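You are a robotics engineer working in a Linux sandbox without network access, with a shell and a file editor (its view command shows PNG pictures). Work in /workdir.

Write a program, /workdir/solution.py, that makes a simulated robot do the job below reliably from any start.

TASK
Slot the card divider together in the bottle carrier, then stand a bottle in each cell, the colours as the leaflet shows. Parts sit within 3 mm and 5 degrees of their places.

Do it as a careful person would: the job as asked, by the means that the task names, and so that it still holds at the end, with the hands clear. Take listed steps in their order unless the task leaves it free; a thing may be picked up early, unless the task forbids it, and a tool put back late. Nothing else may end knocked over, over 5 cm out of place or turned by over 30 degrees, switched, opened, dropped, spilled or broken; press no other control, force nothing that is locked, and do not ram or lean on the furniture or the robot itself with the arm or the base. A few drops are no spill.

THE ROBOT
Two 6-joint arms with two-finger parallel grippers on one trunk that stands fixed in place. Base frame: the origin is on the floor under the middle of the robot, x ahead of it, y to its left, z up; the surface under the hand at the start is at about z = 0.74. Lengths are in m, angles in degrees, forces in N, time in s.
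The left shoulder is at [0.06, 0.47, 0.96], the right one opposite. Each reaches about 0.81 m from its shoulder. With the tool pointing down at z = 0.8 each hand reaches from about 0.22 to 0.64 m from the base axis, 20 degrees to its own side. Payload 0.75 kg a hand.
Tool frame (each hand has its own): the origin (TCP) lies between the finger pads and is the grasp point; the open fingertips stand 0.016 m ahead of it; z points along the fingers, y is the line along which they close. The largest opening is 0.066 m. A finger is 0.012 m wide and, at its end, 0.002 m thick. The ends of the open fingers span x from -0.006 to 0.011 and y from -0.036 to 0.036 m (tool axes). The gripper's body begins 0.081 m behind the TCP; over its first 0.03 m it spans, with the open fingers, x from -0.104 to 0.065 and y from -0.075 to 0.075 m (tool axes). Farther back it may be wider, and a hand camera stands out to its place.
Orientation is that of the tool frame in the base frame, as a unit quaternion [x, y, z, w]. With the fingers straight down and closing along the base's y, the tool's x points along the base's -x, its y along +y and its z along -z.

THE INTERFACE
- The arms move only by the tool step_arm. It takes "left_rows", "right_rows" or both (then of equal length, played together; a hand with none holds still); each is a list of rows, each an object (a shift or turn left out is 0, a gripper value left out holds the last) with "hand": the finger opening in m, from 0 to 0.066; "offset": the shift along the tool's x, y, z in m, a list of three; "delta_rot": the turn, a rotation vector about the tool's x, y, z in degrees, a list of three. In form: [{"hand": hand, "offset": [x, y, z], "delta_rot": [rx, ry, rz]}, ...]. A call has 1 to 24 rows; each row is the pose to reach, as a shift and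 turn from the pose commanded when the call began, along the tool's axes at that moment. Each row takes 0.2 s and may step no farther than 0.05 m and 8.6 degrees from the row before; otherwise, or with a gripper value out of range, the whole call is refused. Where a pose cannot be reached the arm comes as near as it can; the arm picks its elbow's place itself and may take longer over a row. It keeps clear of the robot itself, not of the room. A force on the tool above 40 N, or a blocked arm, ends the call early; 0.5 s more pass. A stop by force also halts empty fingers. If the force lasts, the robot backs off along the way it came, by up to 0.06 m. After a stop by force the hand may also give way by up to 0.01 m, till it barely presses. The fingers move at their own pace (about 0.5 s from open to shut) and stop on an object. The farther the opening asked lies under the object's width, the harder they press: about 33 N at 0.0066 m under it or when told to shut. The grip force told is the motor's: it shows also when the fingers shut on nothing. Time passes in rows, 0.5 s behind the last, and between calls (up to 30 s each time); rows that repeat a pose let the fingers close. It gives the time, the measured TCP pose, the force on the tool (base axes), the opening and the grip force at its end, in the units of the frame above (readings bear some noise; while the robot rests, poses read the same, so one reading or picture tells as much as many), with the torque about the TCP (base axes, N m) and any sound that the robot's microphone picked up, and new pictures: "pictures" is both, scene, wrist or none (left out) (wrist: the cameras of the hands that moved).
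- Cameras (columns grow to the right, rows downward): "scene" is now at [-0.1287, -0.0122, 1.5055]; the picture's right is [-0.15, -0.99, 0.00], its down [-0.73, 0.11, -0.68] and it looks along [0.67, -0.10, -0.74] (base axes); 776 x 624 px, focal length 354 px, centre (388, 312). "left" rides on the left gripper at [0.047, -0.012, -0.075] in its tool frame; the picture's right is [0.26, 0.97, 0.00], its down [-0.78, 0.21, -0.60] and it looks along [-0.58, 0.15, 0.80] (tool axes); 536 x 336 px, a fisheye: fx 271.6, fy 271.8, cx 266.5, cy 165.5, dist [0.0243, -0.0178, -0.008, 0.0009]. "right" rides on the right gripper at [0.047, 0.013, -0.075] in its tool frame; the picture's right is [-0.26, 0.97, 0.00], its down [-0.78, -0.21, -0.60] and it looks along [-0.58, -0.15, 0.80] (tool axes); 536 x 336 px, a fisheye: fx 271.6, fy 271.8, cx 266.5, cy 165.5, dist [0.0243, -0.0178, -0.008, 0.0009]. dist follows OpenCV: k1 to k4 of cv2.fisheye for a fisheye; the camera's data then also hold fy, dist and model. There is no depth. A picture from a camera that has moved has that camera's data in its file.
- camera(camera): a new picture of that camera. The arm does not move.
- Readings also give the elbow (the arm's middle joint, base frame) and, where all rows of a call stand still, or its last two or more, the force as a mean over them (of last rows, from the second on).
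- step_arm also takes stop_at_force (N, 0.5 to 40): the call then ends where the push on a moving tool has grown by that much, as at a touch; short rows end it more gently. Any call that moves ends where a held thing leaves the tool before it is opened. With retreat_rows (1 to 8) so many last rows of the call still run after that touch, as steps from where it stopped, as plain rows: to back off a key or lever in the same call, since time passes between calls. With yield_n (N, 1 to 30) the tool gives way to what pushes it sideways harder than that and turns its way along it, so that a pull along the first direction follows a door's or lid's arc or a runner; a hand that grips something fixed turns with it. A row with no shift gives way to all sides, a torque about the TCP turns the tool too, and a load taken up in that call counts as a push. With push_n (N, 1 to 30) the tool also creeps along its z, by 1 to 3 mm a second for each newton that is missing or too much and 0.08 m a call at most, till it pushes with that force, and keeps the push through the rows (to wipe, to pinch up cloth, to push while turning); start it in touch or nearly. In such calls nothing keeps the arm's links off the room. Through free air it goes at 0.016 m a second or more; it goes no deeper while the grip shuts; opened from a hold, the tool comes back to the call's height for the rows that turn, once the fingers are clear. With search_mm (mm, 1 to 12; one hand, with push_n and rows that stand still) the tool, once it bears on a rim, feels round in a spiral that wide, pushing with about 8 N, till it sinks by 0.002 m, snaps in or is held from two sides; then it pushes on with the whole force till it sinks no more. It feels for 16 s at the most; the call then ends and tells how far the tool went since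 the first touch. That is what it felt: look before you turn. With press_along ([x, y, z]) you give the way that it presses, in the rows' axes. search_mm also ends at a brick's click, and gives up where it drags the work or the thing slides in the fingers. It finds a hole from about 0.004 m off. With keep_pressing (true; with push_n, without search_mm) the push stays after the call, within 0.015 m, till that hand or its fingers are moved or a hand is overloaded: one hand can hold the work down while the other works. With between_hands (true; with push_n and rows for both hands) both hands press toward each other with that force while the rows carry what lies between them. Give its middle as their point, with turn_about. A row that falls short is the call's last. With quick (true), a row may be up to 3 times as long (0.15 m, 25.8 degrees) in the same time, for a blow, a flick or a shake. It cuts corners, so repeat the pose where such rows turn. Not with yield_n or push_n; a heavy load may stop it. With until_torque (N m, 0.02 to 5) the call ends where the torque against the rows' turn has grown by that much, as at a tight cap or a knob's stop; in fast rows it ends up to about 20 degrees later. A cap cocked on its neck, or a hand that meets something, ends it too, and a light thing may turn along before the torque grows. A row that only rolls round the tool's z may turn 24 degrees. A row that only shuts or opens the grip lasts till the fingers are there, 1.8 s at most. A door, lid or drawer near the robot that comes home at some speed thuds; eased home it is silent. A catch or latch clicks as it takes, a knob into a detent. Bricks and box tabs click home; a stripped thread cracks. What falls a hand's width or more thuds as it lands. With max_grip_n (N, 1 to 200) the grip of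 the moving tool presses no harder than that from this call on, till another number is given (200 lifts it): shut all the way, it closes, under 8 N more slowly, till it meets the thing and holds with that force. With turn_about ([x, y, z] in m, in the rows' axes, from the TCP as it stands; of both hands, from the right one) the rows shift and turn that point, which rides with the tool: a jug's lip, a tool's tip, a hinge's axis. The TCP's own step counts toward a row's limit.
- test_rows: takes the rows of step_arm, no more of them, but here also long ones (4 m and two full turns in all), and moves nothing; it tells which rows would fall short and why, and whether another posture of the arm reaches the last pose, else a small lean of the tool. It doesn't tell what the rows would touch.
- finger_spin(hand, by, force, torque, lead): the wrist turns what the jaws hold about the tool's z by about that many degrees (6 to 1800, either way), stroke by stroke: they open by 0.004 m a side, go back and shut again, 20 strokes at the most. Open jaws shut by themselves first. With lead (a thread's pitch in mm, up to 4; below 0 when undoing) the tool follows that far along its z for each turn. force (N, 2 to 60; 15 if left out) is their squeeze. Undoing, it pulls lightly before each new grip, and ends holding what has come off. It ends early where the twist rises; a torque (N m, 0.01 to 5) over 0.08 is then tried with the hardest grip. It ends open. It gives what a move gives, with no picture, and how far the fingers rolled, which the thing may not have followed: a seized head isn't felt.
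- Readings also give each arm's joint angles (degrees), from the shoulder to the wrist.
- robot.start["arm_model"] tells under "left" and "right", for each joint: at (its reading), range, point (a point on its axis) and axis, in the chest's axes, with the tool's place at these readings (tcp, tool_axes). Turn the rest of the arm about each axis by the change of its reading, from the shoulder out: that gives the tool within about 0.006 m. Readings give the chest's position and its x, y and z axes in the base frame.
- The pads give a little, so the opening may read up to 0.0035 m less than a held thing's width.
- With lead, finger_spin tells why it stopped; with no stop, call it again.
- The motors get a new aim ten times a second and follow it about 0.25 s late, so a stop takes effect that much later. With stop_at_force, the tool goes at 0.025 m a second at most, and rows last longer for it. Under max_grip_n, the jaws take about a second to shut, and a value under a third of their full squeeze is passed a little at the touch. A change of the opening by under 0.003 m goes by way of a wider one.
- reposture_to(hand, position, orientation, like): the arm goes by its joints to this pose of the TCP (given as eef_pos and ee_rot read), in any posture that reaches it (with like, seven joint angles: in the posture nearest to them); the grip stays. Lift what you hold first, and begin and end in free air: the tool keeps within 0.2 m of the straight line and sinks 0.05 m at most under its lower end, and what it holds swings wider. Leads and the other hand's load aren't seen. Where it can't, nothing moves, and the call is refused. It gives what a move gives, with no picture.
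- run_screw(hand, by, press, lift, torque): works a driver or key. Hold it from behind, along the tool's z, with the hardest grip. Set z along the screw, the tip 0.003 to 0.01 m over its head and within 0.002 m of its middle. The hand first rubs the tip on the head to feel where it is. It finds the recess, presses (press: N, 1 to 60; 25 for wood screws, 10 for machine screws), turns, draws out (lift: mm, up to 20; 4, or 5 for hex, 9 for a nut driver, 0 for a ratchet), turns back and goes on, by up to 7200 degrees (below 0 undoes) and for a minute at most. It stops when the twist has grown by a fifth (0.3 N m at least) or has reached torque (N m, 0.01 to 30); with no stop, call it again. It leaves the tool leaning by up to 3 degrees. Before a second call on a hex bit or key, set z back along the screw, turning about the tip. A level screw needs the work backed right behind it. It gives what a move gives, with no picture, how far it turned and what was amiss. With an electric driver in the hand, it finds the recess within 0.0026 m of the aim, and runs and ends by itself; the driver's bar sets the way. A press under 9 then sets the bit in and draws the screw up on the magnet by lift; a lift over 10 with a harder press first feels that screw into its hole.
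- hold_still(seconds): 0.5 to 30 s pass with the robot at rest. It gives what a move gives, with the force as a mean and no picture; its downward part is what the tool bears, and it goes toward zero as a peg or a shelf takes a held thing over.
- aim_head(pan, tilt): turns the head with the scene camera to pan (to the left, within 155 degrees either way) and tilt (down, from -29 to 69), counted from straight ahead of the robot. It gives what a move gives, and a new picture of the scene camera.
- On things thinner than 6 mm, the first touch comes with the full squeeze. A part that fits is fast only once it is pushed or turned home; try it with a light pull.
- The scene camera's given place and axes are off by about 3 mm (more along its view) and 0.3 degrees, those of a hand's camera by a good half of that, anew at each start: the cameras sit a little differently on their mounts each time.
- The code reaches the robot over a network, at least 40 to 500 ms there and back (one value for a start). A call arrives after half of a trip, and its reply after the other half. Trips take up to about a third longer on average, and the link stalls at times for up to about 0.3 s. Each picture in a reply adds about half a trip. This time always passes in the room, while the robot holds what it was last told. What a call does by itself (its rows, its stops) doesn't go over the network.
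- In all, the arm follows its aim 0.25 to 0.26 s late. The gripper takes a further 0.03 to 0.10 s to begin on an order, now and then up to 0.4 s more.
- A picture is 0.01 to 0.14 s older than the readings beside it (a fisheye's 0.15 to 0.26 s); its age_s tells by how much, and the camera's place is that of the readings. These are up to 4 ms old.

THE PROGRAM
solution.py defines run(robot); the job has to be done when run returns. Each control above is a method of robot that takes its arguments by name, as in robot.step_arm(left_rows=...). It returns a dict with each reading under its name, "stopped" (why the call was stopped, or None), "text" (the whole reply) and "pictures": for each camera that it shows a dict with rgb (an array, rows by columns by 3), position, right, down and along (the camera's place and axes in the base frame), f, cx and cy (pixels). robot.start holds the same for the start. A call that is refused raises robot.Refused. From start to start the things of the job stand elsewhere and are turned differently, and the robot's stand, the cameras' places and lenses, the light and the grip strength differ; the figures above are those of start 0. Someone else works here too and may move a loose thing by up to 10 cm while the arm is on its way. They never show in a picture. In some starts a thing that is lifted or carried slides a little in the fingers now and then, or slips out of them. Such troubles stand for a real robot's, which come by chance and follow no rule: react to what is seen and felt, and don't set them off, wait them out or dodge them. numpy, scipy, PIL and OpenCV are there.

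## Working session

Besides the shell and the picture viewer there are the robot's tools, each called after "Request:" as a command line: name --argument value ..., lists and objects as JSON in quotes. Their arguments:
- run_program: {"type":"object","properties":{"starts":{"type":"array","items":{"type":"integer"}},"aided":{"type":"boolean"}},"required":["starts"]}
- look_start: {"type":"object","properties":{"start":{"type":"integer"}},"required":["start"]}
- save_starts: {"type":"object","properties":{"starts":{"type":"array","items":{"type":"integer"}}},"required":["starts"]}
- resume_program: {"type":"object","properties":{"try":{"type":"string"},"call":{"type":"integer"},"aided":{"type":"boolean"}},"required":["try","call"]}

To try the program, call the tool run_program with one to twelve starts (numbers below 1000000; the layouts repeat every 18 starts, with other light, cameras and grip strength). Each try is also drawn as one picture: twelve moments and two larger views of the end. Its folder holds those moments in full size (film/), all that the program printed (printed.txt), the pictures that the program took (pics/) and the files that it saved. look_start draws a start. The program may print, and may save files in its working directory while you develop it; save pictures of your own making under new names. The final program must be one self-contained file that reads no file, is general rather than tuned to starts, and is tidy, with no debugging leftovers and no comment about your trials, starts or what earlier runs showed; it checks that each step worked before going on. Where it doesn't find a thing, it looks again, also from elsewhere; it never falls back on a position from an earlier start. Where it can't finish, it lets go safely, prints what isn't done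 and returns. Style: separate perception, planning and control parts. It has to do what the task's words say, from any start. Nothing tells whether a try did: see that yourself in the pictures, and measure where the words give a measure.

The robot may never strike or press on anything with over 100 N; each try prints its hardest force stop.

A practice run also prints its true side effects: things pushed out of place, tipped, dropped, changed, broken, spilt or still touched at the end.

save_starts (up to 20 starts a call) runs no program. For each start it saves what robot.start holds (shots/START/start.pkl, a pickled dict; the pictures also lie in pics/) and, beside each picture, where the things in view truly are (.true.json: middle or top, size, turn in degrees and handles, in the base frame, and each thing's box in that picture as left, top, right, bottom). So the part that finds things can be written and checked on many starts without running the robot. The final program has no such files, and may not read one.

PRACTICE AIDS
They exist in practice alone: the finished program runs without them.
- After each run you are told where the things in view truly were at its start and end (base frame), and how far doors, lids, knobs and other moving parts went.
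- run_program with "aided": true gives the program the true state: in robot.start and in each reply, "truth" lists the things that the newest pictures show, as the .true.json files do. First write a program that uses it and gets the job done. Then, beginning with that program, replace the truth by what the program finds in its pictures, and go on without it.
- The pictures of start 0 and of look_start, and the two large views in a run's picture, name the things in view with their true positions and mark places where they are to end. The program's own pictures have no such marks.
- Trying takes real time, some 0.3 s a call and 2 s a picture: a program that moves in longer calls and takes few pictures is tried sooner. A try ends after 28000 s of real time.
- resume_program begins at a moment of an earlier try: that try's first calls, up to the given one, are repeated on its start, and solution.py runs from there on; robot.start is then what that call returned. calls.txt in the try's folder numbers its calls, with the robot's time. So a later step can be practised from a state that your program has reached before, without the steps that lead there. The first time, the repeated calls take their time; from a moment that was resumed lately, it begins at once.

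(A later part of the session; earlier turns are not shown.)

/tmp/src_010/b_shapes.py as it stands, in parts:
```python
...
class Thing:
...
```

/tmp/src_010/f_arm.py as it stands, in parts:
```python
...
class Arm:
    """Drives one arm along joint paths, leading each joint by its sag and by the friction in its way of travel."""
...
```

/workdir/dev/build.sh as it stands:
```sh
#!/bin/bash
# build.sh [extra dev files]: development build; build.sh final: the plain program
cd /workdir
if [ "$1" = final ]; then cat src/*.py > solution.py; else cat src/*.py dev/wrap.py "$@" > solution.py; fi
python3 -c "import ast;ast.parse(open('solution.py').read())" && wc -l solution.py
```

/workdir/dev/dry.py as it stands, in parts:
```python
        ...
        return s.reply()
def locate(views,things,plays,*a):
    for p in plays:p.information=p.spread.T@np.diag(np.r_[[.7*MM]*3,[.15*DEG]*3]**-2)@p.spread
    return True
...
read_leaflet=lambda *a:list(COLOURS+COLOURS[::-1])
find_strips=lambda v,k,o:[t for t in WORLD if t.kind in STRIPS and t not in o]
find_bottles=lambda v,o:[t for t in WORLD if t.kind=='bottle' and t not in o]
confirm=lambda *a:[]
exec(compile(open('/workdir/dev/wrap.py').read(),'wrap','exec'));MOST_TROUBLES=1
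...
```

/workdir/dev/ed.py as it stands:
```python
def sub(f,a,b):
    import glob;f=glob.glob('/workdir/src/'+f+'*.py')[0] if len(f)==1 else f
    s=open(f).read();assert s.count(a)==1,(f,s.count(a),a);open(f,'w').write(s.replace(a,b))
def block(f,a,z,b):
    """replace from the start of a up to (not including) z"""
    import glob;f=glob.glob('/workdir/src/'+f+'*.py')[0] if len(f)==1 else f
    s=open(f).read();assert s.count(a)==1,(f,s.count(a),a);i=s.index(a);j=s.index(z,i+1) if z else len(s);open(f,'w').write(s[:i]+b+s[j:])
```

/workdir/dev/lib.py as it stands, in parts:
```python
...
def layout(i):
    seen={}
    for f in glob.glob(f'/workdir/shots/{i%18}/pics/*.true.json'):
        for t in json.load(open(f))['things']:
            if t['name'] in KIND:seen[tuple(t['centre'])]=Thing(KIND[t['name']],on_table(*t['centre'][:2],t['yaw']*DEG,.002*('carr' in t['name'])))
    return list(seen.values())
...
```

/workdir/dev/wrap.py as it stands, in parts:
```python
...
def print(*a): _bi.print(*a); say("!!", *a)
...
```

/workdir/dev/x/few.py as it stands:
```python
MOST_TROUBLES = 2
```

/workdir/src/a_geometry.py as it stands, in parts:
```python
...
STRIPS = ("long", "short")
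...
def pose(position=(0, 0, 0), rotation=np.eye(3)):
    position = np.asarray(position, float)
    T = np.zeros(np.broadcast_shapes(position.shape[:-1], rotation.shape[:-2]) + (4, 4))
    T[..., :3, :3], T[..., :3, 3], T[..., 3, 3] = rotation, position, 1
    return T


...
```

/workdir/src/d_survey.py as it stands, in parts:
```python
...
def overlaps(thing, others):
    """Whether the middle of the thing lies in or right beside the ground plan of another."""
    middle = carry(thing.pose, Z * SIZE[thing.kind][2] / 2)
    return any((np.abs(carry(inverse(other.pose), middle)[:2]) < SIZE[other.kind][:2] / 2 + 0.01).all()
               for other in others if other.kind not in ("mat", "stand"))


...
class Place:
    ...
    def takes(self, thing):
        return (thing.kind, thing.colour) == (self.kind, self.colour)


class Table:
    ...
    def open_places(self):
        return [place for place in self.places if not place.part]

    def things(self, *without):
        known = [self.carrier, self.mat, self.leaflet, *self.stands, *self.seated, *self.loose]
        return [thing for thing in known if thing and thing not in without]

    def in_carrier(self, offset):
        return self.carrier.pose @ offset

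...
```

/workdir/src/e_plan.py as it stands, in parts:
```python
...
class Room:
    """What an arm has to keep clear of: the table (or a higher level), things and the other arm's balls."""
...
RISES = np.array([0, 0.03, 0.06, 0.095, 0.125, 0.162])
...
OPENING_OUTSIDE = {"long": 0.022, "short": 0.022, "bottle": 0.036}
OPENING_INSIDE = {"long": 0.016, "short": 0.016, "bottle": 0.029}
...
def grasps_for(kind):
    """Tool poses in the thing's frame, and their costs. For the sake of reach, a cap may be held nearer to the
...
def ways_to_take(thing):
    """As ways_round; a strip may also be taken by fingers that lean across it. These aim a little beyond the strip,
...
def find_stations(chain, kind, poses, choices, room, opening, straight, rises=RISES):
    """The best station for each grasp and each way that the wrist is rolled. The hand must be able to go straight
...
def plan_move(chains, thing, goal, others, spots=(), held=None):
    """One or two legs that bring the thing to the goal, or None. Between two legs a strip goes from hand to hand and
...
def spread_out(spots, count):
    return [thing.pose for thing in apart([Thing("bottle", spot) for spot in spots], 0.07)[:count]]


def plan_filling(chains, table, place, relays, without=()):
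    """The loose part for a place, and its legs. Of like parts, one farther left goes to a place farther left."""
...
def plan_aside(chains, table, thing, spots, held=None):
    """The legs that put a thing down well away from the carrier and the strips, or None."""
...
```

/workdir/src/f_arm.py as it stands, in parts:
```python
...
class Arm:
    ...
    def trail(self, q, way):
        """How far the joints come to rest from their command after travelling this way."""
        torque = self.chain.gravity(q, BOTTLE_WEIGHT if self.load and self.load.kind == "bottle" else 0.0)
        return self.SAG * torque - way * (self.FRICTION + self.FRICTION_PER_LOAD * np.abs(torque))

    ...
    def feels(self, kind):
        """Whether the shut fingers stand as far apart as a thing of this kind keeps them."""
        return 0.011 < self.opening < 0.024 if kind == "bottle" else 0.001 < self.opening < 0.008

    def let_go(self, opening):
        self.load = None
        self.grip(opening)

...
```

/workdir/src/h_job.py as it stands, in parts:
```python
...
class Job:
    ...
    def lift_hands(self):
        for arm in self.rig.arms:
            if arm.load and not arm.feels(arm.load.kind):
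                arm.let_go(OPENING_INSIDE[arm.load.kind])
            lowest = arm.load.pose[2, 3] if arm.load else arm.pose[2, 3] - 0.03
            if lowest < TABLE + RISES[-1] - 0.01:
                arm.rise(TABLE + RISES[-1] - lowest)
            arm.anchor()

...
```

```bash
cd /workdir/dev && python3 - <<'E'
from ed import *
sub('h','''            if arm.load and not arm.feels(arm.load.kind):
                arm.let_go(OPENING_INSIDE[arm.load.kind])
''','''            if arm.load and not arm.feels(arm.load.kind):
                self.table.loose.remove(arm.load)
                arm.let_go(OPENING_INSIDE[arm.load.kind])
''')
sub('/workdir/dev/dry.py','''find_strips=lambda v,k,o:[t for t in WORLD if t.kind in STRIPS and t not in o]
find_bottles=lambda v,o:[t for t in WORLD if t.kind=='bottle' and t not in o]
''','''find_standing=lambda v,s,w,o:[t for t in WORLD if t.kind!='carrier' and t not in o]
find_swivel=lambda *a:None
''')
E
cd /workdir; export OMP_NUM_THREADS=1; (timeout 560 python3 dev/dry.py 0 2 4 5 6 > dev/dryA.out 2>&1 &  timeout 560 python3 dev/dry.py 15 13 8 9 17 > dev/dryB.out 2>&1; wait); cat dev/dryA.out dev/dryB.out | cut -c1-250
```

```text
CRASH in travel
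    arm.follow(path, None if arm.load else WIDE_OPEN)
    ~~~~~~~~~~^^^^^^^^^^^^^^^^^^^^^^^^^^^^^^^^^^^^^^^
  File "wrap", line 39, in g
    for I in map(int,sys.argv[1:]):
                ^^^^^^^^^^
  File "/workdir/src/f_arm.py", line 97, in follow
    self.send(np.clip(commands, low, self.chain.high - 0.5 * DEG), opening)
    ~~~~~~~~~^^^^^^^^^^^^^^^^^^^^^^^^^^^^^^^^^^^^^^^^^^^^^^^^^^^^^^^^^^^^^^
  File "/workdir/src/f_arm.py", line 81, in send
    reply = self.robot.step_arm(**{self.side + "_rows": rows}, **options)
  File "wrap", line 14, in call
    def reposture_to(s,hand,like,**k): s.c[hand]=np.delete(like,2)*DEG*s.ch[hand].signs;return s.reply()
                     ^^^^^^^^^^^^^^^^^^^^^^^
  File "/workdir/dev/dry.py", line 23, in step_arm
    s.q[a]=s.c[a]+A.trail(s.c[a],A.way)
                                 ^^^^^
AttributeError: 'Arm' object has no attribute 'way'

0 sim 4 pics 0 calls 2 cpu 0
CRASH in travel
    arm.follow(path, None if arm.load else WIDE_OPEN)
    ~~~~~~~~~~^^^^^^^^^^^^^^^^^^^^^^^^^^^^^^^^^^^^^^^
  File "wrap", line 39, in g
    for I in map(int,sys.argv[1:]):
                ^^^^^^^^^^
  File "/workdir/src/f_arm.py", line 97, in follow
    self.send(np.clip(commands, low, self.chain.high - 0.5 * DEG), opening)
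    ~~~~~~~~~^^^^^^^^^^^^^^^^^^^^^^^^^^^^^^^^^^^^^^^^^^^^^^^^^^^^^^^^^^^^^^
  File "/workdir/src/f_arm.py", line 81, in send
    reply = self.robot.step_arm(**{self.side + "_rows": rows}, **options)
  File "wrap", line 14, in call
    def reposture_to(s,hand,like,**k): s.c[hand]=np.delete(like,2)*DEG*s.ch[hand].signs;return s.reply()
                     ^^^^^^^^^^^^^^^^^^^^^^^
  File "/workdir/dev/dry.py", line 23, in step_arm
    s.q[a]=s.c[a]+A.trail(s.c[a],A.way)
                                 ^^^^^
AttributeError: 'Arm' object has no attribute 'way'

2 sim 5 pics 0 calls 2 cpu 0
CRASH in travel
    arm.follow(path, None if arm.load else WIDE_OPEN)
    ~~~~~~~~~~^^^^^^^^^^^^^^^^^^^^^^^^^^^^^^^^^^^^^^^
  File "wrap", line 39, in g
    for I in map(int,sys.argv[1:]):
                ^^^^^^^^^^
  File "/workdir/src/f_arm.py", line 97, in follow
    self.send(np.clip(commands, low, self.chain.high - 0.5 * DEG), opening)
    ~~~~~~~~~^^^^^^^^^^^^^^^^^^^^^^^^^^^^^^^^^^^^^^^^^^^^^^^^^^^^^^^^^^^^^^
  File "/workdir/src/f_arm.py", line 81, in send
    reply = self.robot.step_arm(**{self.side + "_rows": rows}, **options)
  File "wrap", line 14, in call
    def reposture_to(s,hand,like,**k): s.c[hand]=np.delete(like,2)*DEG*s.ch[hand].signs;return s.reply()
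                     ^^^^^^^^^^^^^^^^^^^^^^^
  File "/workdir/dev/dry.py", line 23, in step_arm
    s.q[a]=s.c[a]+A.trail(s.c[a],A.way)
                                 ^^^^^
AttributeError: 'Arm' object has no attribute 'way'

4 sim 4 pics 0 calls 2 cpu 0
CRASH in travel
    arm.follow(path, None if arm.load else WIDE_OPEN)
    ~~~~~~~~~~^^^^^^^^^^^^^^^^^^^^^^^^^^^^^^^^^^^^^^^
  File "wrap", line 39, in g
    for I in map(int,sys.argv[1:]):
                ^^^^^^^^^^
  File "/workdir/src/f_arm.py", line 97, in follow
    self.send(np.clip(commands, low, self.chain.high - 0.5 * DEG), opening)
    ~~~~~~~~~^^^^^^^^^^^^^^^^^^^^^^^^^^^^^^^^^^^^^^^^^^^^^^^^^^^^^^^^^^^^^^
  File "/workdir/src/f_arm.py", line 81, in send
    reply = self.robot.step_arm(**{self.side + "_rows": rows}, **options)
  File "wrap", line 14, in call
    def reposture_to(s,hand,like,**k): s.c[hand]=np.delete(like,2)*DEG*s.ch[hand].signs;return s.reply()
                     ^^^^^^^^^^^^^^^^^^^^^^^
  File "/workdir/dev/dry.py", line 23, in step_arm
    s.q[a]=s.c[a]+A.trail(s.c[a],A.way)
                                 ^^^^^
AttributeError: 'Arm' object has no attribute 'way'

5 sim 4 pics 0 calls 2 cpu 0
CRASH in travel
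    arm.follow(path, None if arm.load else WIDE_OPEN)
    ~~~~~~~~~~^^^^^^^^^^^^^^^^^^^^^^^^^^^^^^^^^^^^^^^
  File "wrap", line 39, in g
    for I in map(int,sys.argv[1:]):
                ^^^^^^^^^^
  File "/workdir/src/f_arm.py", line 97, in follow
    self.send(np.clip(commands, low, self.chain.high - 0.5 * DEG), opening)
    ~~~~~~~~~^^^^^^^^^^^^^^^^^^^^^^^^^^^^^^^^^^^^^^^^^^^^^^^^^^^^^^^^^^^^^^
  File "/workdir/src/f_arm.py", line 81, in send
    reply = self.robot.step_arm(**{self.side + "_rows": rows}, **options)
  File "wrap", line 14, in call
    def reposture_to(s,hand,like,**k): s.c[hand]=np.delete(like,2)*DEG*s.ch[hand].signs;return s.reply()
                     ^^^^^^^^^^^^^^^^^^^^^^^
  File "/workdir/dev/dry.py", line 23, in step_arm
    s.q[a]=s.c[a]+A.trail(s.c[a],A.way)
                                 ^^^^^
AttributeError: 'Arm' object has no attribute 'way'

6 sim 5 pics 0 calls 2 cpu 0
CRASH in travel
    arm.follow(path, None if arm.load else WIDE_OPEN)
    ~~~~~~~~~~^^^^^^^^^^^^^^^^^^^^^^^^^^^^^^^^^^^^^^^
  File "wrap", line 39, in g
    for I in map(int,sys.argv[1:]):
                ^^^^^^^^^^
  File "/workdir/src/f_arm.py", line 97, in follow
    self.send(np.clip(commands, low, self.chain.high - 0.5 * DEG), opening)
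    ~~~~~~~~~^^^^^^^^^^^^^^^^^^^^^^^^^^^^^^^^^^^^^^^^^^^^^^^^^^^^^^^^^^^^^^
  File "/workdir/src/f_arm.py", line 81, in send
    reply = self.robot.step_arm(**{self.side + "_rows": rows}, **options)
  File "wrap", line 14, in call
    def reposture_to(s,hand,like,**k): s.c[hand]=np.delete(like,2)*DEG*s.ch[hand].signs;return s.reply()
                     ^^^^^^^^^^^^^^^^^^^^^^^
  File "/workdir/dev/dry.py", line 23, in step_arm
    s.q[a]=s.c[a]+A.trail(s.c[a],A.way)
                                 ^^^^^
AttributeError: 'Arm' object has no attribute 'way'

15 sim 5 pics 0 calls 2 cpu 0
CRASH in travel
    arm.follow(path, None if arm.load else WIDE_OPEN)
    ~~~~~~~~~~^^^^^^^^^^^^^^^^^^^^^^^^^^^^^^^^^^^^^^^
  File "wrap", line 39, in g
    for I in map(int,sys.argv[1:]):
                ^^^^^^^^^^
  File "/workdir/src/f_arm.py", line 97, in follow
    self.send(np.clip(commands, low, self.chain.high - 0.5 * DEG), opening)
    ~~~~~~~~~^^^^^^^^^^^^^^^^^^^^^^^^^^^^^^^^^^^^^^^^^^^^^^^^^^^^^^^^^^^^^^
  File "/workdir/src/f_arm.py", line 81, in send
    reply = self.robot.step_arm(**{self.side + "_rows": rows}, **options)
  File "wrap", line 14, in call
    def reposture_to(s,hand,like,**k): s.c[hand]=np.delete(like,2)*DEG*s.ch[hand].signs;return s.reply()
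                     ^^^^^^^^^^^^^^^^^^^^^^^
  File "/workdir/dev/dry.py", line 23, in step_arm
    s.q[a]=s.c[a]+A.trail(s.c[a],A.way)
                                 ^^^^^
AttributeError: 'Arm' object has no attribute 'way'

13 sim 4 pics 0 calls 2 cpu 0
CRASH in travel
    arm.follow(path, None if arm.load else WIDE_OPEN)
    ~~~~~~~~~~^^^^^^^^^^^^^^^^^^^^^^^^^^^^^^^^^^^^^^^
  File "wrap", line 39, in g
    for I in map(int,sys.argv[1:]):
                ^^^^^^^^^^
  File "/workdir/src/f_arm.py", line 97, in follow
    self.send(np.clip(commands, low, self.chain.high - 0.5 * DEG), opening)
    ~~~~~~~~~^^^^^^^^^^^^^^^^^^^^^^^^^^^^^^^^^^^^^^^^^^^^^^^^^^^^^^^^^^^^^^
  File "/workdir/src/f_arm.py", line 81, in send
    reply = self.robot.step_arm(**{self.side + "_rows": rows}, **options)
  File "wrap", line 14, in call
    def reposture_to(s,hand,like,**k): s.c[hand]=np.delete(like,2)*DEG*s.ch[hand].signs;return s.reply()
                     ^^^^^^^^^^^^^^^^^^^^^^^
  File "/workdir/dev/dry.py", line 23, in step_arm
    s.q[a]=s.c[a]+A.trail(s.c[a],A.way)
                                 ^^^^^
AttributeError: 'Arm' object has no attribute 'way'

8 sim 6 pics 0 calls 2 cpu 0
CRASH in travel
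    arm.follow(path, None if arm.load else WIDE_OPEN)
    ~~~~~~~~~~^^^^^^^^^^^^^^^^^^^^^^^^^^^^^^^^^^^^^^^
  File "wrap", line 39, in g
    for I in map(int,sys.argv[1:]):
                ^^^^^^^^^^
  File "/workdir/src/f_arm.py", line 97, in follow
    self.send(np.clip(commands, low, self.chain.high - 0.5 * DEG), opening)
    ~~~~~~~~~^^^^^^^^^^^^^^^^^^^^^^^^^^^^^^^^^^^^^^^^^^^^^^^^^^^^^^^^^^^^^^
  File "/workdir/src/f_arm.py", line 81, in send
    reply = self.robot.step_arm(**{self.side + "_rows": rows}, **options)
  File "wrap", line 14, in call
    def reposture_to(s,hand,like,**k): s.c[hand]=np.delete(like,2)*DEG*s.ch[hand].signs;return s.reply()
                     ^^^^^^^^^^^^^^^^^^^^^^^
  File "/workdir/dev/dry.py", line 23, in step_arm
    s.q[a]=s.c[a]+A.trail(s.c[a],A.way)
                                 ^^^^^
AttributeError: 'Arm' object has no attribute 'way'

9 sim 4 pics 0 calls 2 cpu 0
CRASH in travel
    arm.follow(path, None if arm.load else WIDE_OPEN)
    ~~~~~~~~~~^^^^^^^^^^^^^^^^^^^^^^^^^^^^^^^^^^^^^^^
  File "wrap", line 39, in g
    for I in map(int,sys.argv[1:]):
                ^^^^^^^^^^
  File "/workdir/src/f_arm.py", line 97, in follow
    self.send(np.clip(commands, low, self.chain.high - 0.5 * DEG), opening)
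    ~~~~~~~~~^^^^^^^^^^^^^^^^^^^^^^^^^^^^^^^^^^^^^^^^^^^^^^^^^^^^^^^^^^^^^^
  File "/workdir/src/f_arm.py", line 81, in send
    reply = self.robot.step_arm(**{self.side + "_rows": rows}, **options)
  File "wrap", line 14, in call
    def reposture_to(s,hand,like,**k): s.c[hand]=np.delete(like,2)*DEG*s.ch[hand].signs;return s.reply()
                     ^^^^^^^^^^^^^^^^^^^^^^^
  File "/workdir/dev/dry.py", line 23, in step_arm
    s.q[a]=s.c[a]+A.trail(s.c[a],A.way)
                                 ^^^^^
AttributeError: 'Arm' object has no attribute 'way'

17 sim 4 pics 0 calls 2 cpu 0
```

```bash
cd /workdir/dev && python3 - <<'E'
from ed import *
sub('/workdir/dev/dry.py','s.q[a]=s.c[a]+A.trail(s.c[a],A.way)','lo,hi=s.c[a]+A.trail(s.c[a],1.),s.c[a]+A.trail(s.c[a],-1.);s.q[a]=np.clip(GOAL.get(a,s.q[a]),lo,hi)')
sub('/workdir/dev/dry.py','def locate(views','''GOAL={};_f=Arm.follow
def _fo(arm,path,o=None): GOAL[arm.side]=path[-1];_f(arm,path,o)
Arm.follow=_fo
def locate(views''')
E
cd /workdir; export OMP_NUM_THREADS=1; (timeout 560 python3 dev/dry.py 0 2 4 5 6 > dev/dryA.out 2>&1 &  timeout 560 python3 dev/dry.py 15 13 8 9 17 > dev/dryB.out 2>&1; wait); cat dev/dryA.out dev/dryB.out | cut -c1-200 | head -40
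```

```text
Done: the divider and all bottles are in place.
0 sim 660 pics 140 calls 346 cpu 34
Done: the divider and all bottles are in place.
2 sim 762 pics 144 calls 380 cpu 49
Done: the divider and all bottles are in place.
4 sim 683 pics 144 calls 364 cpu 45
Done: the divider and all bottles are in place.
5 sim 729 pics 150 calls 392 cpu 55
Done: the divider and all bottles are in place.
6 sim 830 pics 156 calls 428 cpu 51
Trouble: no way to fill the front cell 1.
Trouble: no way to fill the front cell 1.
Not done: nothing sits in the front cell 1, front cell 4.
15 sim 669 pics 132 calls 348 cpu 38
Done: the divider and all bottles are in place.
13 sim 742 pics 148 calls 388 cpu 59
Done: the divider and all bottles are in place.
8 sim 741 pics 148 calls 385 cpu 43
Done: the divider and all bottles are in place.
9 sim 695 pics 144 calls 366 cpu 39
Done: the divider and all bottles are in place.
17 sim 672 pics 144 calls 364 cpu 42
```

```bash
cd /workdir; grep -E "PLAN|!!|PARTS|^\[[0-9]+ [0-9]+s\]     (clear|green|amber|blue)" dev/dry15.txt | cut -c1-200 | head -60; python3 - <<'E'
import sys;sys.path.insert(0,'dev')
from lib import *
print([(t.kind,t.pose[:2,3]) for t in layout(15)])
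E
```

```text
[60 88s] PARTS 0.0s 17
[60 88s]     amber bottle [ 624. -464.] 1.0 
[60 88s]     clear bottle [ 635. -232.] 1.0 
[60 88s]     blue bottle [ 354. -246.] 1.0 
[60 88s]     amber bottle [ 363. -348.] 1.0 
[60 88s]     clear bottle [699. -51.] 1.0 
[60 88s]     blue bottle [ 534. -223.] 1.0 
[60 88s]     green bottle [ 362. -114.] 1.0 
[60 88s]     green bottle [735. 127.] 1.0 
[60 88s] PLAN 0.8s ('long strip', array([690., 280., 740.]), 'long grooves', [('left', 28, 35.4), ('right', 48, 3.4)])
[71 108s] PLAN 0.3s ('long strip', array([680.2, 280.9, 904.2]), 'long grooves', [('left', 28, 0.4), ('right', 48, 3.4)])
[83 130s] PLAN 0.1s ('long strip', array([420.,  50., 912.]), 'long grooves', [('right', 48, 2.3)])
[101 150s] PLAN 0.1s ('short strip', array([550., 200., 740.]), 'middle slot', [('left', 48, 2.8)])
[112 167s] PLAN 0.0s ('short strip', array([550. , 200.1, 902.1]), 'middle slot', [('left', 48, 1.2)])
[138 202s] PLAN 0.7s ('short strip', array([550., 270., 740.]), 'right slot', [('left', 35, 2.4), ('right', 35, 1.7)])
[148 216s] PLAN 0.2s ('short strip', array([550. , 270.1, 902.1]), 'right slot', [('left', 35, 1.2), ('right', 35, 1.7)])
[161 243s] PLAN 0.0s ('short strip', array([340., -50., 912.]), 'right slot', [('right', 35, 1.4)])
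[188 285s] PLAN 0.1s ('short strip', array([550., 340., 740.]), 'left slot', [('left', 28, 2.6)])
[198 300s] PLAN 0.0s ('short strip', array([549.9, 340.1, 902.1]), 'left slot', [('left', 28, 1.0)])
[223 332s] PLAN 2.5s ('amber bottle', array([ 363., -348.,  740.]), 'back cell 2', [('right', 54, 3.8)])
[233 348s] PLAN 0.2s ('amber bottle', array([ 362.9, -348. ,  902.1]), 'back cell 2', [('right', 54, 1.5)])
[258 380s] PLAN 0.4s ('green bottle', array([ 362., -114.,  740.]), 'back cell 3', [('right', 42, 2.1)])
[267 392s] PLAN 0.1s ('green bottle', array([ 361.9, -114. ,  902.2]), 'back cell 3', [('right', 42, 1.5)])
[290 413s] PLAN 2.7s ('blue bottle', array([ 534., -223.,  740.]), 'back cell 1', [('right', 35, 0.8), ('left', 42, 1.1)])
[299 425s] PLAN 2.7s ('blue bottle', array([ 533.9, -223. ,  902.3]), 'back cell 1', [('right', 35, 0.4), ('left', 42, 1.1)])
[309 437s] PLAN 0.4s ('blue bottle', array([360., -90., 740.]), 'back cell 1', [('left', 42, 1.1)])
[319 456s] PLAN 0.1s ('blue bottle', array([360., -90., 902.]), 'back cell 1', [('left', 42, 0.5)])
[343 482s] PLAN 0.3s ('clear bottle', array([ 635., -232.,  740.]), 'back cell 4', [('right', 42, 1.1)])
[353 498s] PLAN 0.2s ('clear bottle', array([ 634.9, -232. ,  902. ]), 'back cell 4', [('right', 42, 0.5)])
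[377 523s] PLAN 4.6s ('green bottle', array([735., 127., 740.]), 'front cell 2', [('left', 59, 6.4)])
[387 539s] PLAN 0.2s ('green bottle', array([724.1, 133.1, 902.4]), 'front cell 2', [('left', 59, 0.6)])
[411 565s] PLAN 0.4s ('amber bottle', array([ 624., -464.,  740.]), 'front cell 3', [('right', 35, 1.2)])
[421 583s] PLAN 0.3s ('amber bottle', array([ 623.9, -464. ,  902.3]), 'front cell 3', [('right', 35, 0.8)])
[446 615s] PLAN 0.1s None
[446 615s] !! Trouble: no way to fill the front cell 1.
[477 664s] PARTS 0.0s 7
[477 664s]     blue bottle [ 354. -246.] 1.0 
[477 664s]     clear bottle [699. -51.] 1.0 
[477 664s] PLAN 0.1s None
[477 664s] !! Trouble: no way to fill the front cell 1.
[480 669s] !! Not done: nothing sits in the front cell 1, front cell 4.
[('long', array([0.69, 0.28])), ('short', array([0.55, 0.2 ])), ('short', array([0.55, 0.27])), ('short', array([0.55, 0.34])), ('bottle', array([ 0.62, -0.46])), ('bottle', array([ 0.64, -0.23])), ('bottle', array([ 0.35, -0.25])), ('bottle', array([ 0.36, -0.35])), ('bottle', array([ 0.7 , -0.05])), ('bottle', array([ 0.53, -0.22])), ('bottle', array([ 0.36, -0.11])), ('bottle', array([0.73, 0.13])), ('carrier', array([0.56, 0.  ]))]
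```

```bash
cd /workdir/dev && python3 - <<'E'
from ed import *
block('e','def plan_step(chains','    part, legs = plan_filling(chains, table, place, relays)\n','''def walled_in_later(chains, table):
    """The loose bottles that will be much harder to get at once the carrier is full."""
    def cost(bottle, others):
        return min((station.cost for chain in chains
                    for station in find_stations(chain, "bottle", ways_to_take(bottle), grasps_for("bottle"), Room(others),
                                                 OPENING_OUTSIDE["bottle"], RISES[1]).values()), default=np.inf)

    bottles = [thing for thing in table.loose if thing.kind == "bottle"]
    full = table.things(*bottles) + [Thing("bottle", table.in_carrier(cell.offset)) for cell in table.cells]
    return [bottle for bottle in bottles if cost(bottle, full) > cost(bottle, table.things(bottle)) + 5]


def plan_step(chains, table, spots, load=None, held=None):
    """The thing to move next, its place (None for a bottle that is only put aside) and its legs; or None.
    What a hand holds comes first, then what stands amiss in the carrier, then what would get walled in."""
    place, relays = table.open_places[0], spread_out(spots, 6)
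    urgent = [load] if load else [part for part in table.loose if overlaps(part, [table.carrier])]
    for first in urgent or (walled_in_later(chains, table) if place.kind == "bottle" else []):
        legs = place.takes(first) and plan_move(chains, first, table.in_carrier(place.offset), table.things(first),
                                                relays, held)
        if legs:
            return first, place, legs
        legs = first.kind == "bottle" and plan_aside(chains, table, first, spots, held)
        if legs:
            return first, None, legs
    if urgent:
        return None
''')
E
cd /workdir; export OMP_NUM_THREADS=1; (timeout 570 python3 dev/dry.py 15 1 3 5 7 10 11 12 > dev/dryA.out 2>&1 &  timeout 570 python3 dev/dry.py 14 16 0 2 4 6 8 9 13 17 > dev/dryB.out 2>&1; wait); cat dev/dryA.out dev/dryB.out | cut -c1-200 | grep -v "^Done" | head -40; grep -c "None, \[" dev/dry[0-9]*.txt | tr '\n' ' '; dev/build.sh dev/x/few.py
```

```text
15 sim 735 pics 148 calls 387 cpu 73
1 sim 666 pics 140 calls 346 cpu 50
3 sim 654 pics 140 calls 345 cpu 51
5 sim 729 pics 150 calls 392 cpu 81
7 sim 757 pics 144 calls 378 cpu 43
10 sim 678 pics 138 calls 345 cpu 45
11 sim 726 pics 146 calls 377 cpu 59
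12 sim 696 pics 144 calls 369 cpu 49
14 sim 622 pics 136 calls 335 cpu 59
16 sim 671 pics 140 calls 349 cpu 52
0 sim 660 pics 140 calls 346 cpu 53
2 sim 762 pics 144 calls 380 cpu 59
4 sim 683 pics 144 calls 364 cpu 59
6 sim 830 pics 156 calls 428 cpu 69
8 sim 741 pics 148 calls 385 cpu 60
9 sim 695 pics 144 calls 366 cpu 50
13 sim 742 pics 148 calls 388 cpu 72
dev/dry0.txt:0 dev/dry1.txt:0 dev/dry10.txt:0 dev/dry11.txt:4 dev/dry12.txt:2 dev/dry13.txt:0 dev/dry14.txt:0 dev/dry15.txt:2 dev/dry16.txt:0 dev/dry17.txt:2 dev/dry2.txt:2 dev/dry3.txt:0 dev/dry4.txt:2 dev/dry5.txt:2 dev/dry6.txt:4 dev/dry7.txt:2 dev/dry8.txt:4 dev/dry9.txt:2 2079 solution.py
```

Request:
run_program --starts '[18,22,23,24,15,19,21,14,16,17]' --aided true

```text
start 18: the program ran to its end; ended at 818 s after 510 calls; force stops 0; side effects: none; picture: runs/011_start18/film.png
truly, at the start (base frame, m): long divider strip middle [0.59, 0.28, 0.781], turned -90.0 degrees; short divider strip middle [0.45, 0.2, 0.781], turned 0.0 degrees; short divider strip middle [0.45, 0.27, 0.781], turned 0.0 degrees; short divider strip middle [0.45, 0.34, 0.781], turned 0.0 degrees; miniature bottle middle [0.623, -0.017, 0.809], turned 0.0 degrees; miniature bottle middle [0.443, -0.308, 0.809], turned -84.0 degrees; miniature bottle middle [0.475, -0.397, 0.809], turned -82.0 degrees; miniature bottle middle [0.536, -0.238, 0.809], turned -70.0 degrees; miniature bottle middle [0.635, -0.168, 0.809], turned 117.0 degrees; miniature bottle middle [0.262, -0.214, 0.809], turned 23.0 degrees; miniature bottle middle [0.356, -0.423, 0.809], turned -129.0 degrees; miniature bottle middle [0.292, -0.337, 0.809], turned 124.0 degrees; bottle carrier middle [0.465, 0.0, 0.769], turned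 -90.0 degrees
truly, at the end (base frame, m): long divider strip middle [0.467, -0.002, 0.787], turned -90.0 degrees; short divider strip middle [0.466, -0.001, 0.787], turned 0.0 degrees; short divider strip middle [0.466, -0.051, 0.787], turned -1.0 degrees; short divider strip middle [0.466, 0.049, 0.787], turned 0.0 degrees; miniature bottle middle [0.442, 0.073, 0.815], turned -21.0 degrees; miniature bottle middle [0.49, -0.078, 0.815], turned -84.0 degrees; miniature bottle middle [0.492, -0.026, 0.815], turned -82.0 degrees; miniature bottle middle [0.441, 0.024, 0.815], turned -21.0 degrees; miniature bottle middle [0.491, 0.024, 0.815], turned 136.0 degrees; miniature bottle middle [0.442, -0.027, 0.815], turned 63.0 degrees; miniature bottle middle [0.442, -0.078, 0.815], turned -59.0 degrees; miniature bottle middle [0.493, 0.074, 0.815], turned 164.0 degrees
Done: the divider and all bottles are in place.

start 22: the program ran to its end; ended at 1085 s after 542 calls; force stops 0; side effects: none; picture: runs/011_start22/film.png
truly, at the start (base frame, m): long divider strip middle [0.59, 0.28, 0.781], turned -90.0 degrees; short divider strip middle [0.45, 0.2, 0.781], turned 0.0 degrees; short divider strip middle [0.45, 0.27, 0.781], turned 0.0 degrees; short divider strip middle [0.45, 0.34, 0.781], turned 0.0 degrees; miniature bottle middle [0.299, -0.018, 0.809], turned -102.0 degrees; miniature bottle middle [0.313, -0.328, 0.809], turned 128.0 degrees; miniature bottle middle [0.435, -0.36, 0.809], turned 16.0 degrees; miniature bottle middle [0.426, -0.251, 0.809], turned 110.0 degrees; miniature bottle middle [0.212, -0.419, 0.809], turned -114.0 degrees; miniature bottle middle [0.512, -0.224, 0.809], turned 56.0 degrees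; miniature bottle middle [0.591, -0.222, 0.809], turned 41.0 degrees; miniature bottle middle [0.601, -0.087, 0.809], turned -92.0 degrees; bottle carrier middle [0.465, 0.0, 0.769], turned -90.0 degrees
truly, at the end (base frame, m): long divider strip middle [0.467, -0.004, 0.787], turned -90.0 degrees; short divider strip middle [0.467, -0.004, 0.787], turned 0.0 degrees; short divider strip middle [0.467, -0.054, 0.787], turned 0.0 degrees; short divider strip middle [0.467, 0.046, 0.787], turned -180.0 degrees; miniature bottle middle [0.442, 0.071, 0.815], turned -142.0 degrees; miniature bottle middle [0.491, -0.079, 0.815], turned 120.0 degrees; miniature bottle middle [0.494, -0.029, 0.815], turned 7.0 degrees; miniature bottle middle [0.443, 0.022, 0.815], turned 163.0 degrees; miniature bottle middle [0.442, -0.029, 0.815], turned -34.0 degrees; miniature bottle middle [0.493, 0.021, 0.815], turned 46.0 degrees; miniature bottle middle [0.443, -0.078, 0.815], turned 71.0 degrees; miniature bottle middle [0.493, 0.071, 0.815], turned -51.0 degrees
Done: the divider and all bottles are in place.

start 23: the program ran to its end; ended at 1412 s after 637 calls; force stops 1, the hardest at 40 N; side effects: none; picture: runs/011_start23/film.png
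truly, at the start (base frame, m): long divider strip middle [0.69, 0.33, 0.781], turned -90.0 degrees; short divider strip middle [0.55, 0.25, 0.781], turned 0.0 degrees; short divider strip middle [0.55, 0.32, 0.781], turned 0.0 degrees; short divider strip middle [0.55, 0.39, 0.781], turned 0.0 degrees; miniature bottle middle [0.42, -0.082, 0.809], turned 140.0 degrees; miniature bottle middle [0.716, -0.059, 0.809], turned -24.0 degrees; miniature bottle middle [0.618, -0.307, 0.809], turned 81.0 degrees; miniature bottle middle [0.47, -0.24, 0.809], turned -164.0 degrees; miniature bottle middle [0.526, -0.149, 0.809], turned -125.0 degrees; miniature bottle middle [0.392, -0.191, 0.809], turned 89.0 degrees; miniature bottle middle [0.48, -0.422, 0.809], turned 13.0 degrees; miniature bottle middle [0.794, -0.309, 0.809], turned -161.0 degrees; bottle carrier middle [0.565, 0.05, 0.769], turned -90.0 degrees
truly, at the end (base frame, m): long divider strip middle [0.567, 0.05, 0.787], turned -90.0 degrees; short divider strip middle [0.567, 0.05, 0.787], turned 0.0 degrees; short divider strip middle [0.567, 0.0, 0.787], turned 0.0 degrees; short divider strip middle [0.567, 0.1, 0.787], turned 0.0 degrees; miniature bottle middle [0.592, -0.023, 0.815], turned 68.0 degrees; miniature bottle middle [0.541, 0.125, 0.815], turned 75.0 degrees; miniature bottle middle [0.592, 0.025, 0.815], turned 66.0 degrees; miniature bottle middle [0.542, 0.075, 0.815], turned -144.0 degrees; miniature bottle middle [0.591, 0.074, 0.815], turned -45.0 degrees; miniature bottle middle [0.541, 0.026, 0.815], turned 139.0 degrees; miniature bottle middle [0.593, 0.125, 0.815], turned 124.0 degrees; miniature bottle middle [0.542, -0.026, 0.815], turned -155.0 degrees
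Trouble: the left arm stopped: stopped in row 6 (left hand): the force on the tool passed its limit at 40 N (the readings are from after the stop); the commanded pose is now the measured one.
Done: the divider and all bottles are in place.

start 24: the program ran to its end; ended at 985 s after 551 calls; force stops 0; side effects: none; picture: runs/011_start24/film.png
truly, at the start (base frame, m): long divider strip middle [0.69, 0.28, 0.781], turned -90.0 degrees; short divider strip middle [0.55, 0.2, 0.781], turned 0.0 degrees; short divider strip middle [0.55, 0.27, 0.781], turned 0.0 degrees; short divider strip middle [0.55, 0.34, 0.781], turned 0.0 degrees; miniature bottle middle [0.556, -0.206, 0.809], turned -174.0 degrees; miniature bottle middle [0.616, -0.328, 0.809], turned -87.0 degrees; miniature bottle middle [0.672, -0.222, 0.809], turned -26.0 degrees; miniature bottle middle [0.436, -0.442, 0.809], turned 102.0 degrees; miniature bottle middle [0.511, -0.284, 0.809], turned 70.0 degrees; miniature bottle middle [0.615, -0.418, 0.809], turned 66.0 degrees; miniature bottle middle [0.4, -0.188, 0.809], turned 161.0 degrees; miniature bottle middle [0.485, 0.152, 0.809], turned -35.0 degrees; bottle carrier middle [0.565, 0.0, 0.769], turned -90.0 degrees
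truly, at the end (base frame, m): long divider strip middle [0.567, 0.001, 0.787], turned -89.0 degrees; short divider strip middle [0.567, 0.051, 0.787], turned 0.0 degrees; short divider strip middle [0.567, 0.0, 0.787], turned 0.0 degrees; short divider strip middle [0.567, -0.049, 0.787], turned -180.0 degrees; miniature bottle middle [0.541, 0.075, 0.815], turned -124.0 degrees; miniature bottle middle [0.592, -0.072, 0.815], turned -97.0 degrees; miniature bottle middle [0.543, 0.024, 0.815], turned 6.0 degrees; miniature bottle middle [0.592, -0.025, 0.815], turned 93.0 degrees; miniature bottle middle [0.592, 0.025, 0.815], turned 50.0 degrees; miniature bottle middle [0.544, -0.024, 0.815], turned 76.0 degrees; miniature bottle middle [0.544, -0.075, 0.815], turned 121.0 degrees; miniature bottle middle [0.591, 0.075, 0.815], turned -17.0 degrees
Done: the divider and all bottles are in place.

start 15: the program ran to its end; ended at 1061 s after 607 calls; force stops 0; side effects: none; picture: runs/011_start15/film.png
truly, at the start (base frame, m): long divider strip middle [0.69, 0.28, 0.781], turned -90.0 degrees; short divider strip middle [0.55, 0.2, 0.781], turned 0.0 degrees; short divider strip middle [0.55, 0.27, 0.781], turned 0.0 degrees; short divider strip middle [0.55, 0.34, 0.781], turned 0.0 degrees; miniature bottle middle [0.624, -0.464, 0.809], turned 99.0 degrees; miniature bottle middle [0.635, -0.232, 0.809], turned -171.0 degrees; miniature bottle middle [0.354, -0.246, 0.809], turned -6.0 degrees; miniature bottle middle [0.363, -0.348, 0.809], turned 115.0 degrees; miniature bottle middle [0.699, -0.051, 0.809], turned -17.0 degrees; miniature bottle middle [0.534, -0.223, 0.809], turned 54.0 degrees; miniature bottle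 middle [0.362, -0.114, 0.809], turned 116.0 degrees; miniature bottle middle [0.735, 0.127, 0.809], turned 161.0 degrees; bottle carrier middle [0.565, 0.0, 0.769], turned -90.0 degrees
truly, at the end (base frame, m): long divider strip middle [0.567, 0.0, 0.787], turned -90.0 degrees; short divider strip middle [0.567, -0.001, 0.787], turned 0.0 degrees; short divider strip middle [0.566, -0.05, 0.787], turned 180.0 degrees; short divider strip middle [0.567, 0.049, 0.787], turned 0.0 degrees; miniature bottle middle [0.59, -0.076, 0.815], turned 166.0 degrees; miniature bottle middle [0.544, 0.074, 0.815], turned -68.0 degrees; miniature bottle middle [0.542, 0.025, 0.815], turned 54.0 degrees; miniature bottle middle [0.592, -0.024, 0.815], turned 85.0 degrees; miniature bottle middle [0.591, 0.024, 0.815], turned 3.0 degrees; miniature bottle middle [0.541, -0.026, 0.815], turned 43.0 degrees; miniature bottle middle [0.593, 0.075, 0.815], turned 146.0 degrees; miniature bottle middle [0.54, -0.074, 0.815], turned 40.0 degrees
Done: the divider and all bottles are in place.

start 19: the program ran to its end; ended at 686 s after 405 calls; force stops 0; side effects: none; picture: runs/011_start19/film.png
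truly, at the start (base frame, m): long divider strip middle [0.59, 0.28, 0.781], turned -90.0 degrees; short divider strip middle [0.45, 0.2, 0.781], turned 0.0 degrees; short divider strip middle [0.45, 0.27, 0.781], turned 0.0 degrees; short divider strip middle [0.45, 0.34, 0.781], turned 0.0 degrees; miniature bottle middle [0.588, -0.142, 0.809], turned -107.0 degrees; miniature bottle middle [0.33, -0.125, 0.809], turned -29.0 degrees; miniature bottle middle [0.419, -0.223, 0.809], turned 77.0 degrees; miniature bottle middle [0.596, -0.074, 0.809], turned -4.0 degrees; miniature bottle middle [0.384, -0.506, 0.809], turned -108.0 degrees; miniature bottle middle [0.4, -0.383, 0.809], turned 31.0 degrees; miniature bottle middle [0.54, -0.284, 0.809], turned 173.0 degrees; miniature bottle middle [0.498, -0.191, 0.809], turned 0.0 degrees; bottle carrier middle [0.465, 0.0, 0.769], turned -90.0 degrees
truly, at the end (base frame, m): long divider strip middle [0.466, -0.002, 0.787], turned -90.0 degrees; short divider strip middle [0.467, -0.002, 0.787], turned 1.0 degrees; short divider strip middle [0.467, -0.052, 0.787], turned 0.0 degrees; short divider strip middle [0.466, 0.048, 0.787], turned -180.0 degrees; miniature bottle middle [0.433, -0.301, 0.809], turned -77.0 degrees; miniature bottle middle [0.33, -0.125, 0.809], turned -29.0 degrees; miniature bottle middle [0.493, -0.028, 0.815], turned 58.0 degrees; miniature bottle middle [0.596, -0.074, 0.809], turned -4.0 degrees; miniature bottle middle [0.384, -0.506, 0.809], turned -108.0 degrees; miniature bottle middle [0.491, 0.022, 0.815], turned 110.0 degrees; miniature bottle middle [0.54, -0.284, 0.809], turned 173.0 degrees; miniature bottle middle [0.493, 0.073, 0.815], turned 50.0 degrees
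Trouble: the clear bottle is blocked on its way into the back cell 4.
Trouble: the clear bottle is blocked on its way into the back cell 4.
Trouble: the clear bottle is blocked on its way into the back cell 4.
Not done: nothing sits in the back cell 4, front cell 2, front cell 3, front cell 1, front cell 4.

start 21: the program ran to its end; ended at 877 s after 470 calls; force stops 0; side effects: none; picture: runs/011_start21/film.png
truly, at the start (base frame, m): long divider strip middle [0.59, 0.28, 0.781], turned -90.0 degrees; short divider strip middle [0.45, 0.2, 0.781], turned 0.0 degrees; short divider strip middle [0.45, 0.27, 0.781], turned 0.0 degrees; short divider strip middle [0.45, 0.34, 0.781], turned 0.0 degrees; miniature bottle middle [0.281, 0.02, 0.809], turned 177.0 degrees; miniature bottle middle [0.455, -0.331, 0.809], turned -168.0 degrees; miniature bottle middle [0.49, -0.503, 0.809], turned 80.0 degrees; miniature bottle middle [0.56, -0.439, 0.809], turned -155.0 degrees; miniature bottle middle [0.283, -0.373, 0.809], turned 108.0 degrees; miniature bottle middle [0.546, -0.342, 0.809], turned 28.0 degrees; miniature bottle middle [0.582, -0.206, 0.809], turned -82.0 degrees; miniature bottle middle [0.359, -0.199, 0.809], turned -75.0 degrees; bottle carrier middle [0.465, 0.0, 0.769], turned -90.0 degrees
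truly, at the end (base frame, m): long divider strip middle [0.466, -0.002, 0.787], turned -90.0 degrees; short divider strip middle [0.466, -0.003, 0.787], turned 0.0 degrees; short divider strip middle [0.466, -0.052, 0.787], turned 0.0 degrees; short divider strip middle [0.466, 0.048, 0.787], turned -180.0 degrees; miniature bottle middle [0.44, 0.073, 0.815], turned -143.0 degrees; miniature bottle middle [0.49, -0.075, 0.815], turned -168.0 degrees; miniature bottle middle [0.492, -0.026, 0.815], turned 100.0 degrees; miniature bottle middle [0.442, 0.023, 0.815], turned -84.0 degrees; miniature bottle middle [0.441, -0.026, 0.815], turned 168.0 degrees; miniature bottle middle [0.49, 0.023, 0.815], turned 38.0 degrees; miniature bottle middle [0.442, -0.078, 0.815], turned -62.0 degrees; miniature bottle middle [0.49, 0.072, 0.815], turned -85.0 degrees
Done: the divider and all bottles are in place.

start 14: the program ran to its end; ended at 321 s after 175 calls; force stops 0; side effects: none; picture: runs/011_start14/film.png
truly, at the start (base frame, m): long divider strip middle [0.59, 0.38, 0.781], turned -90.0 degrees; short divider strip middle [0.45, 0.3, 0.781], turned 0.0 degrees; short divider strip middle [0.45, 0.37, 0.781], turned 0.0 degrees; short divider strip middle [0.45, 0.44, 0.781], turned 0.0 degrees; miniature bottle middle [0.337, -0.144, 0.809], turned -52.0 degrees; miniature bottle middle [0.451, -0.34, 0.809], turned 89.0 degrees; miniature bottle middle [0.306, 0.089, 0.809], turned 36.0 degrees; miniature bottle middle [0.519, -0.109, 0.809], turned -94.0 degrees; miniature bottle middle [0.597, 0.024, 0.809], turned -89.0 degrees; miniature bottle middle [0.246, -0.223, 0.809], turned 91.0 degrees; miniature bottle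 middle [0.684, -0.221, 0.809], turned 92.0 degrees; miniature bottle middle [0.583, -0.219, 0.809], turned -16.0 degrees; bottle carrier middle [0.465, 0.1, 0.769], turned -90.0 degrees
truly, at the end (base frame, m): long divider strip middle [0.59, 0.38, 0.781], turned -90.0 degrees; short divider strip middle [0.45, 0.3, 0.781], turned 0.0 degrees; short divider strip middle [0.45, 0.37, 0.781], turned 0.0 degrees; short divider strip middle [0.45, 0.44, 0.781], turned 0.0 degrees; miniature bottle middle [0.337, -0.144, 0.809], turned -52.0 degrees; miniature bottle middle [0.451, -0.34, 0.809], turned 89.0 degrees; miniature bottle middle [0.306, 0.089, 0.809], turned 36.0 degrees; miniature bottle middle [0.519, -0.109, 0.809], turned -94.0 degrees; miniature bottle middle [0.597, 0.024, 0.809], turned -89.0 degrees; miniature bottle middle [0.246, -0.223, 0.809], turned 91.0 degrees; miniature bottle middle [0.684, -0.221, 0.809], turned 92.0 degrees; miniature bottle middle [0.583, -0.219, 0.809], turned -16.0 degrees
Trouble: not seen where expected: carrier.
Trouble: the right hand's camera does not show the carrier well enough.
Trouble: no part found for the back cell 2, front cell 3, front cell 1.
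Not done: nothing sits in the long grooves, middle slot, right slot, left slot, back cell 2, back cell 3, back cell 1, back cell 4, front cell 2, front cell 3, front cell 1, front cell 4.

start 16: the program ran to its end; ended at 815 s after 506 calls; force stops 0; side effects: none; picture: runs/011_start16/film.png
truly, at the start (base frame, m): long divider strip middle [0.59, 0.28, 0.781], turned -90.0 degrees; short divider strip middle [0.45, 0.2, 0.781], turned 0.0 degrees; short divider strip middle [0.45, 0.27, 0.781], turned 0.0 degrees; short divider strip middle [0.45, 0.34, 0.781], turned 0.0 degrees; miniature bottle middle [0.577, 0.08, 0.809], turned 77.0 degrees; miniature bottle middle [0.545, -0.503, 0.809], turned -25.0 degrees; miniature bottle middle [0.452, -0.551, 0.809], turned -74.0 degrees; miniature bottle middle [0.642, -0.195, 0.809], turned 69.0 degrees; miniature bottle middle [0.56, -0.253, 0.809], turned -34.0 degrees; miniature bottle middle [0.383, -0.254, 0.809], turned 126.0 degrees; miniature bottle middle [0.237, -0.274, 0.809], turned -14.0 degrees; miniature bottle middle [0.624, -0.065, 0.809], turned 20.0 degrees; bottle carrier middle [0.465, 0.0, 0.769], turned -90.0 degrees
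truly, at the end (base frame, m): long divider strip middle [0.467, -0.002, 0.787], turned -90.0 degrees; short divider strip middle [0.466, -0.003, 0.787], turned 0.0 degrees; short divider strip middle [0.467, -0.052, 0.787], turned 0.0 degrees; short divider strip middle [0.466, 0.047, 0.787], turned -179.0 degrees; miniature bottle middle [0.44, 0.07, 0.815], turned 47.0 degrees; miniature bottle middle [0.491, -0.077, 0.815], turned 5.0 degrees; miniature bottle middle [0.492, -0.027, 0.815], turned -44.0 degrees; miniature bottle middle [0.442, 0.022, 0.815], turned 88.0 degrees; miniature bottle middle [0.491, 0.024, 0.815], turned 26.0 degrees; miniature bottle middle [0.441, -0.028, 0.815], turned -174.0 degrees; miniature bottle middle [0.441, -0.077, 0.815], turned 6.0 degrees; miniature bottle middle [0.492, 0.073, 0.815], turned 50.0 degrees
Done: the divider and all bottles are in place.

start 17: the program ran to its end; ended at 1168 s after 604 calls; force stops 0; side effects: none; picture: runs/011_start17/film.png
truly, at the start (base frame, m): long divider strip middle [0.64, 0.28, 0.781], turned -90.0 degrees; short divider strip middle [0.5, 0.2, 0.781], turned 0.0 degrees; short divider strip middle [0.5, 0.27, 0.781], turned 0.0 degrees; short divider strip middle [0.5, 0.34, 0.781], turned 0.0 degrees; miniature bottle middle [0.649, -0.026, 0.809], turned -48.0 degrees; miniature bottle middle [0.624, -0.476, 0.809], turned -143.0 degrees; miniature bottle middle [0.357, -0.009, 0.809], turned 47.0 degrees; miniature bottle middle [0.496, -0.294, 0.809], turned 13.0 degrees; miniature bottle middle [0.598, -0.314, 0.809], turned 173.0 degrees; miniature bottle middle [0.546, -0.199, 0.809], turned 113.0 degrees; miniature bottle middle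 [0.341, -0.31, 0.809], turned 108.0 degrees; miniature bottle middle [0.647, 0.052, 0.809], turned -17.0 degrees; bottle carrier middle [0.515, 0.0, 0.769], turned -90.0 degrees
truly, at the end (base frame, m): long divider strip middle [0.518, -0.001, 0.787], turned -89.0 degrees; short divider strip middle [0.518, -0.001, 0.787], turned 1.0 degrees; short divider strip middle [0.518, -0.051, 0.787], turned 1.0 degrees; short divider strip middle [0.517, 0.048, 0.787], turned -179.0 degrees; miniature bottle middle [0.491, 0.072, 0.815], turned 42.0 degrees; miniature bottle middle [0.543, -0.074, 0.815], turned -123.0 degrees; miniature bottle middle [0.491, 0.023, 0.815], turned 50.0 degrees; miniature bottle middle [0.542, -0.025, 0.815], turned -6.0 degrees; miniature bottle middle [0.494, -0.028, 0.815], turned 171.0 degrees; miniature bottle middle [0.541, 0.024, 0.815], turned 99.0 degrees; miniature bottle middle [0.495, -0.076, 0.815], turned 78.0 degrees; miniature bottle middle [0.542, 0.074, 0.815], turned -47.0 degrees
Trouble: the right arm stopped: stopped in row 8 (right hand): the held thing left the tool; the commanded pose is now the measured one.
Trouble: the right arm stopped: stopped in row 11 (right hand): the held thing left the tool; the commanded pose is now the measured one.
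Done: the divider and all bottles are in place.
```

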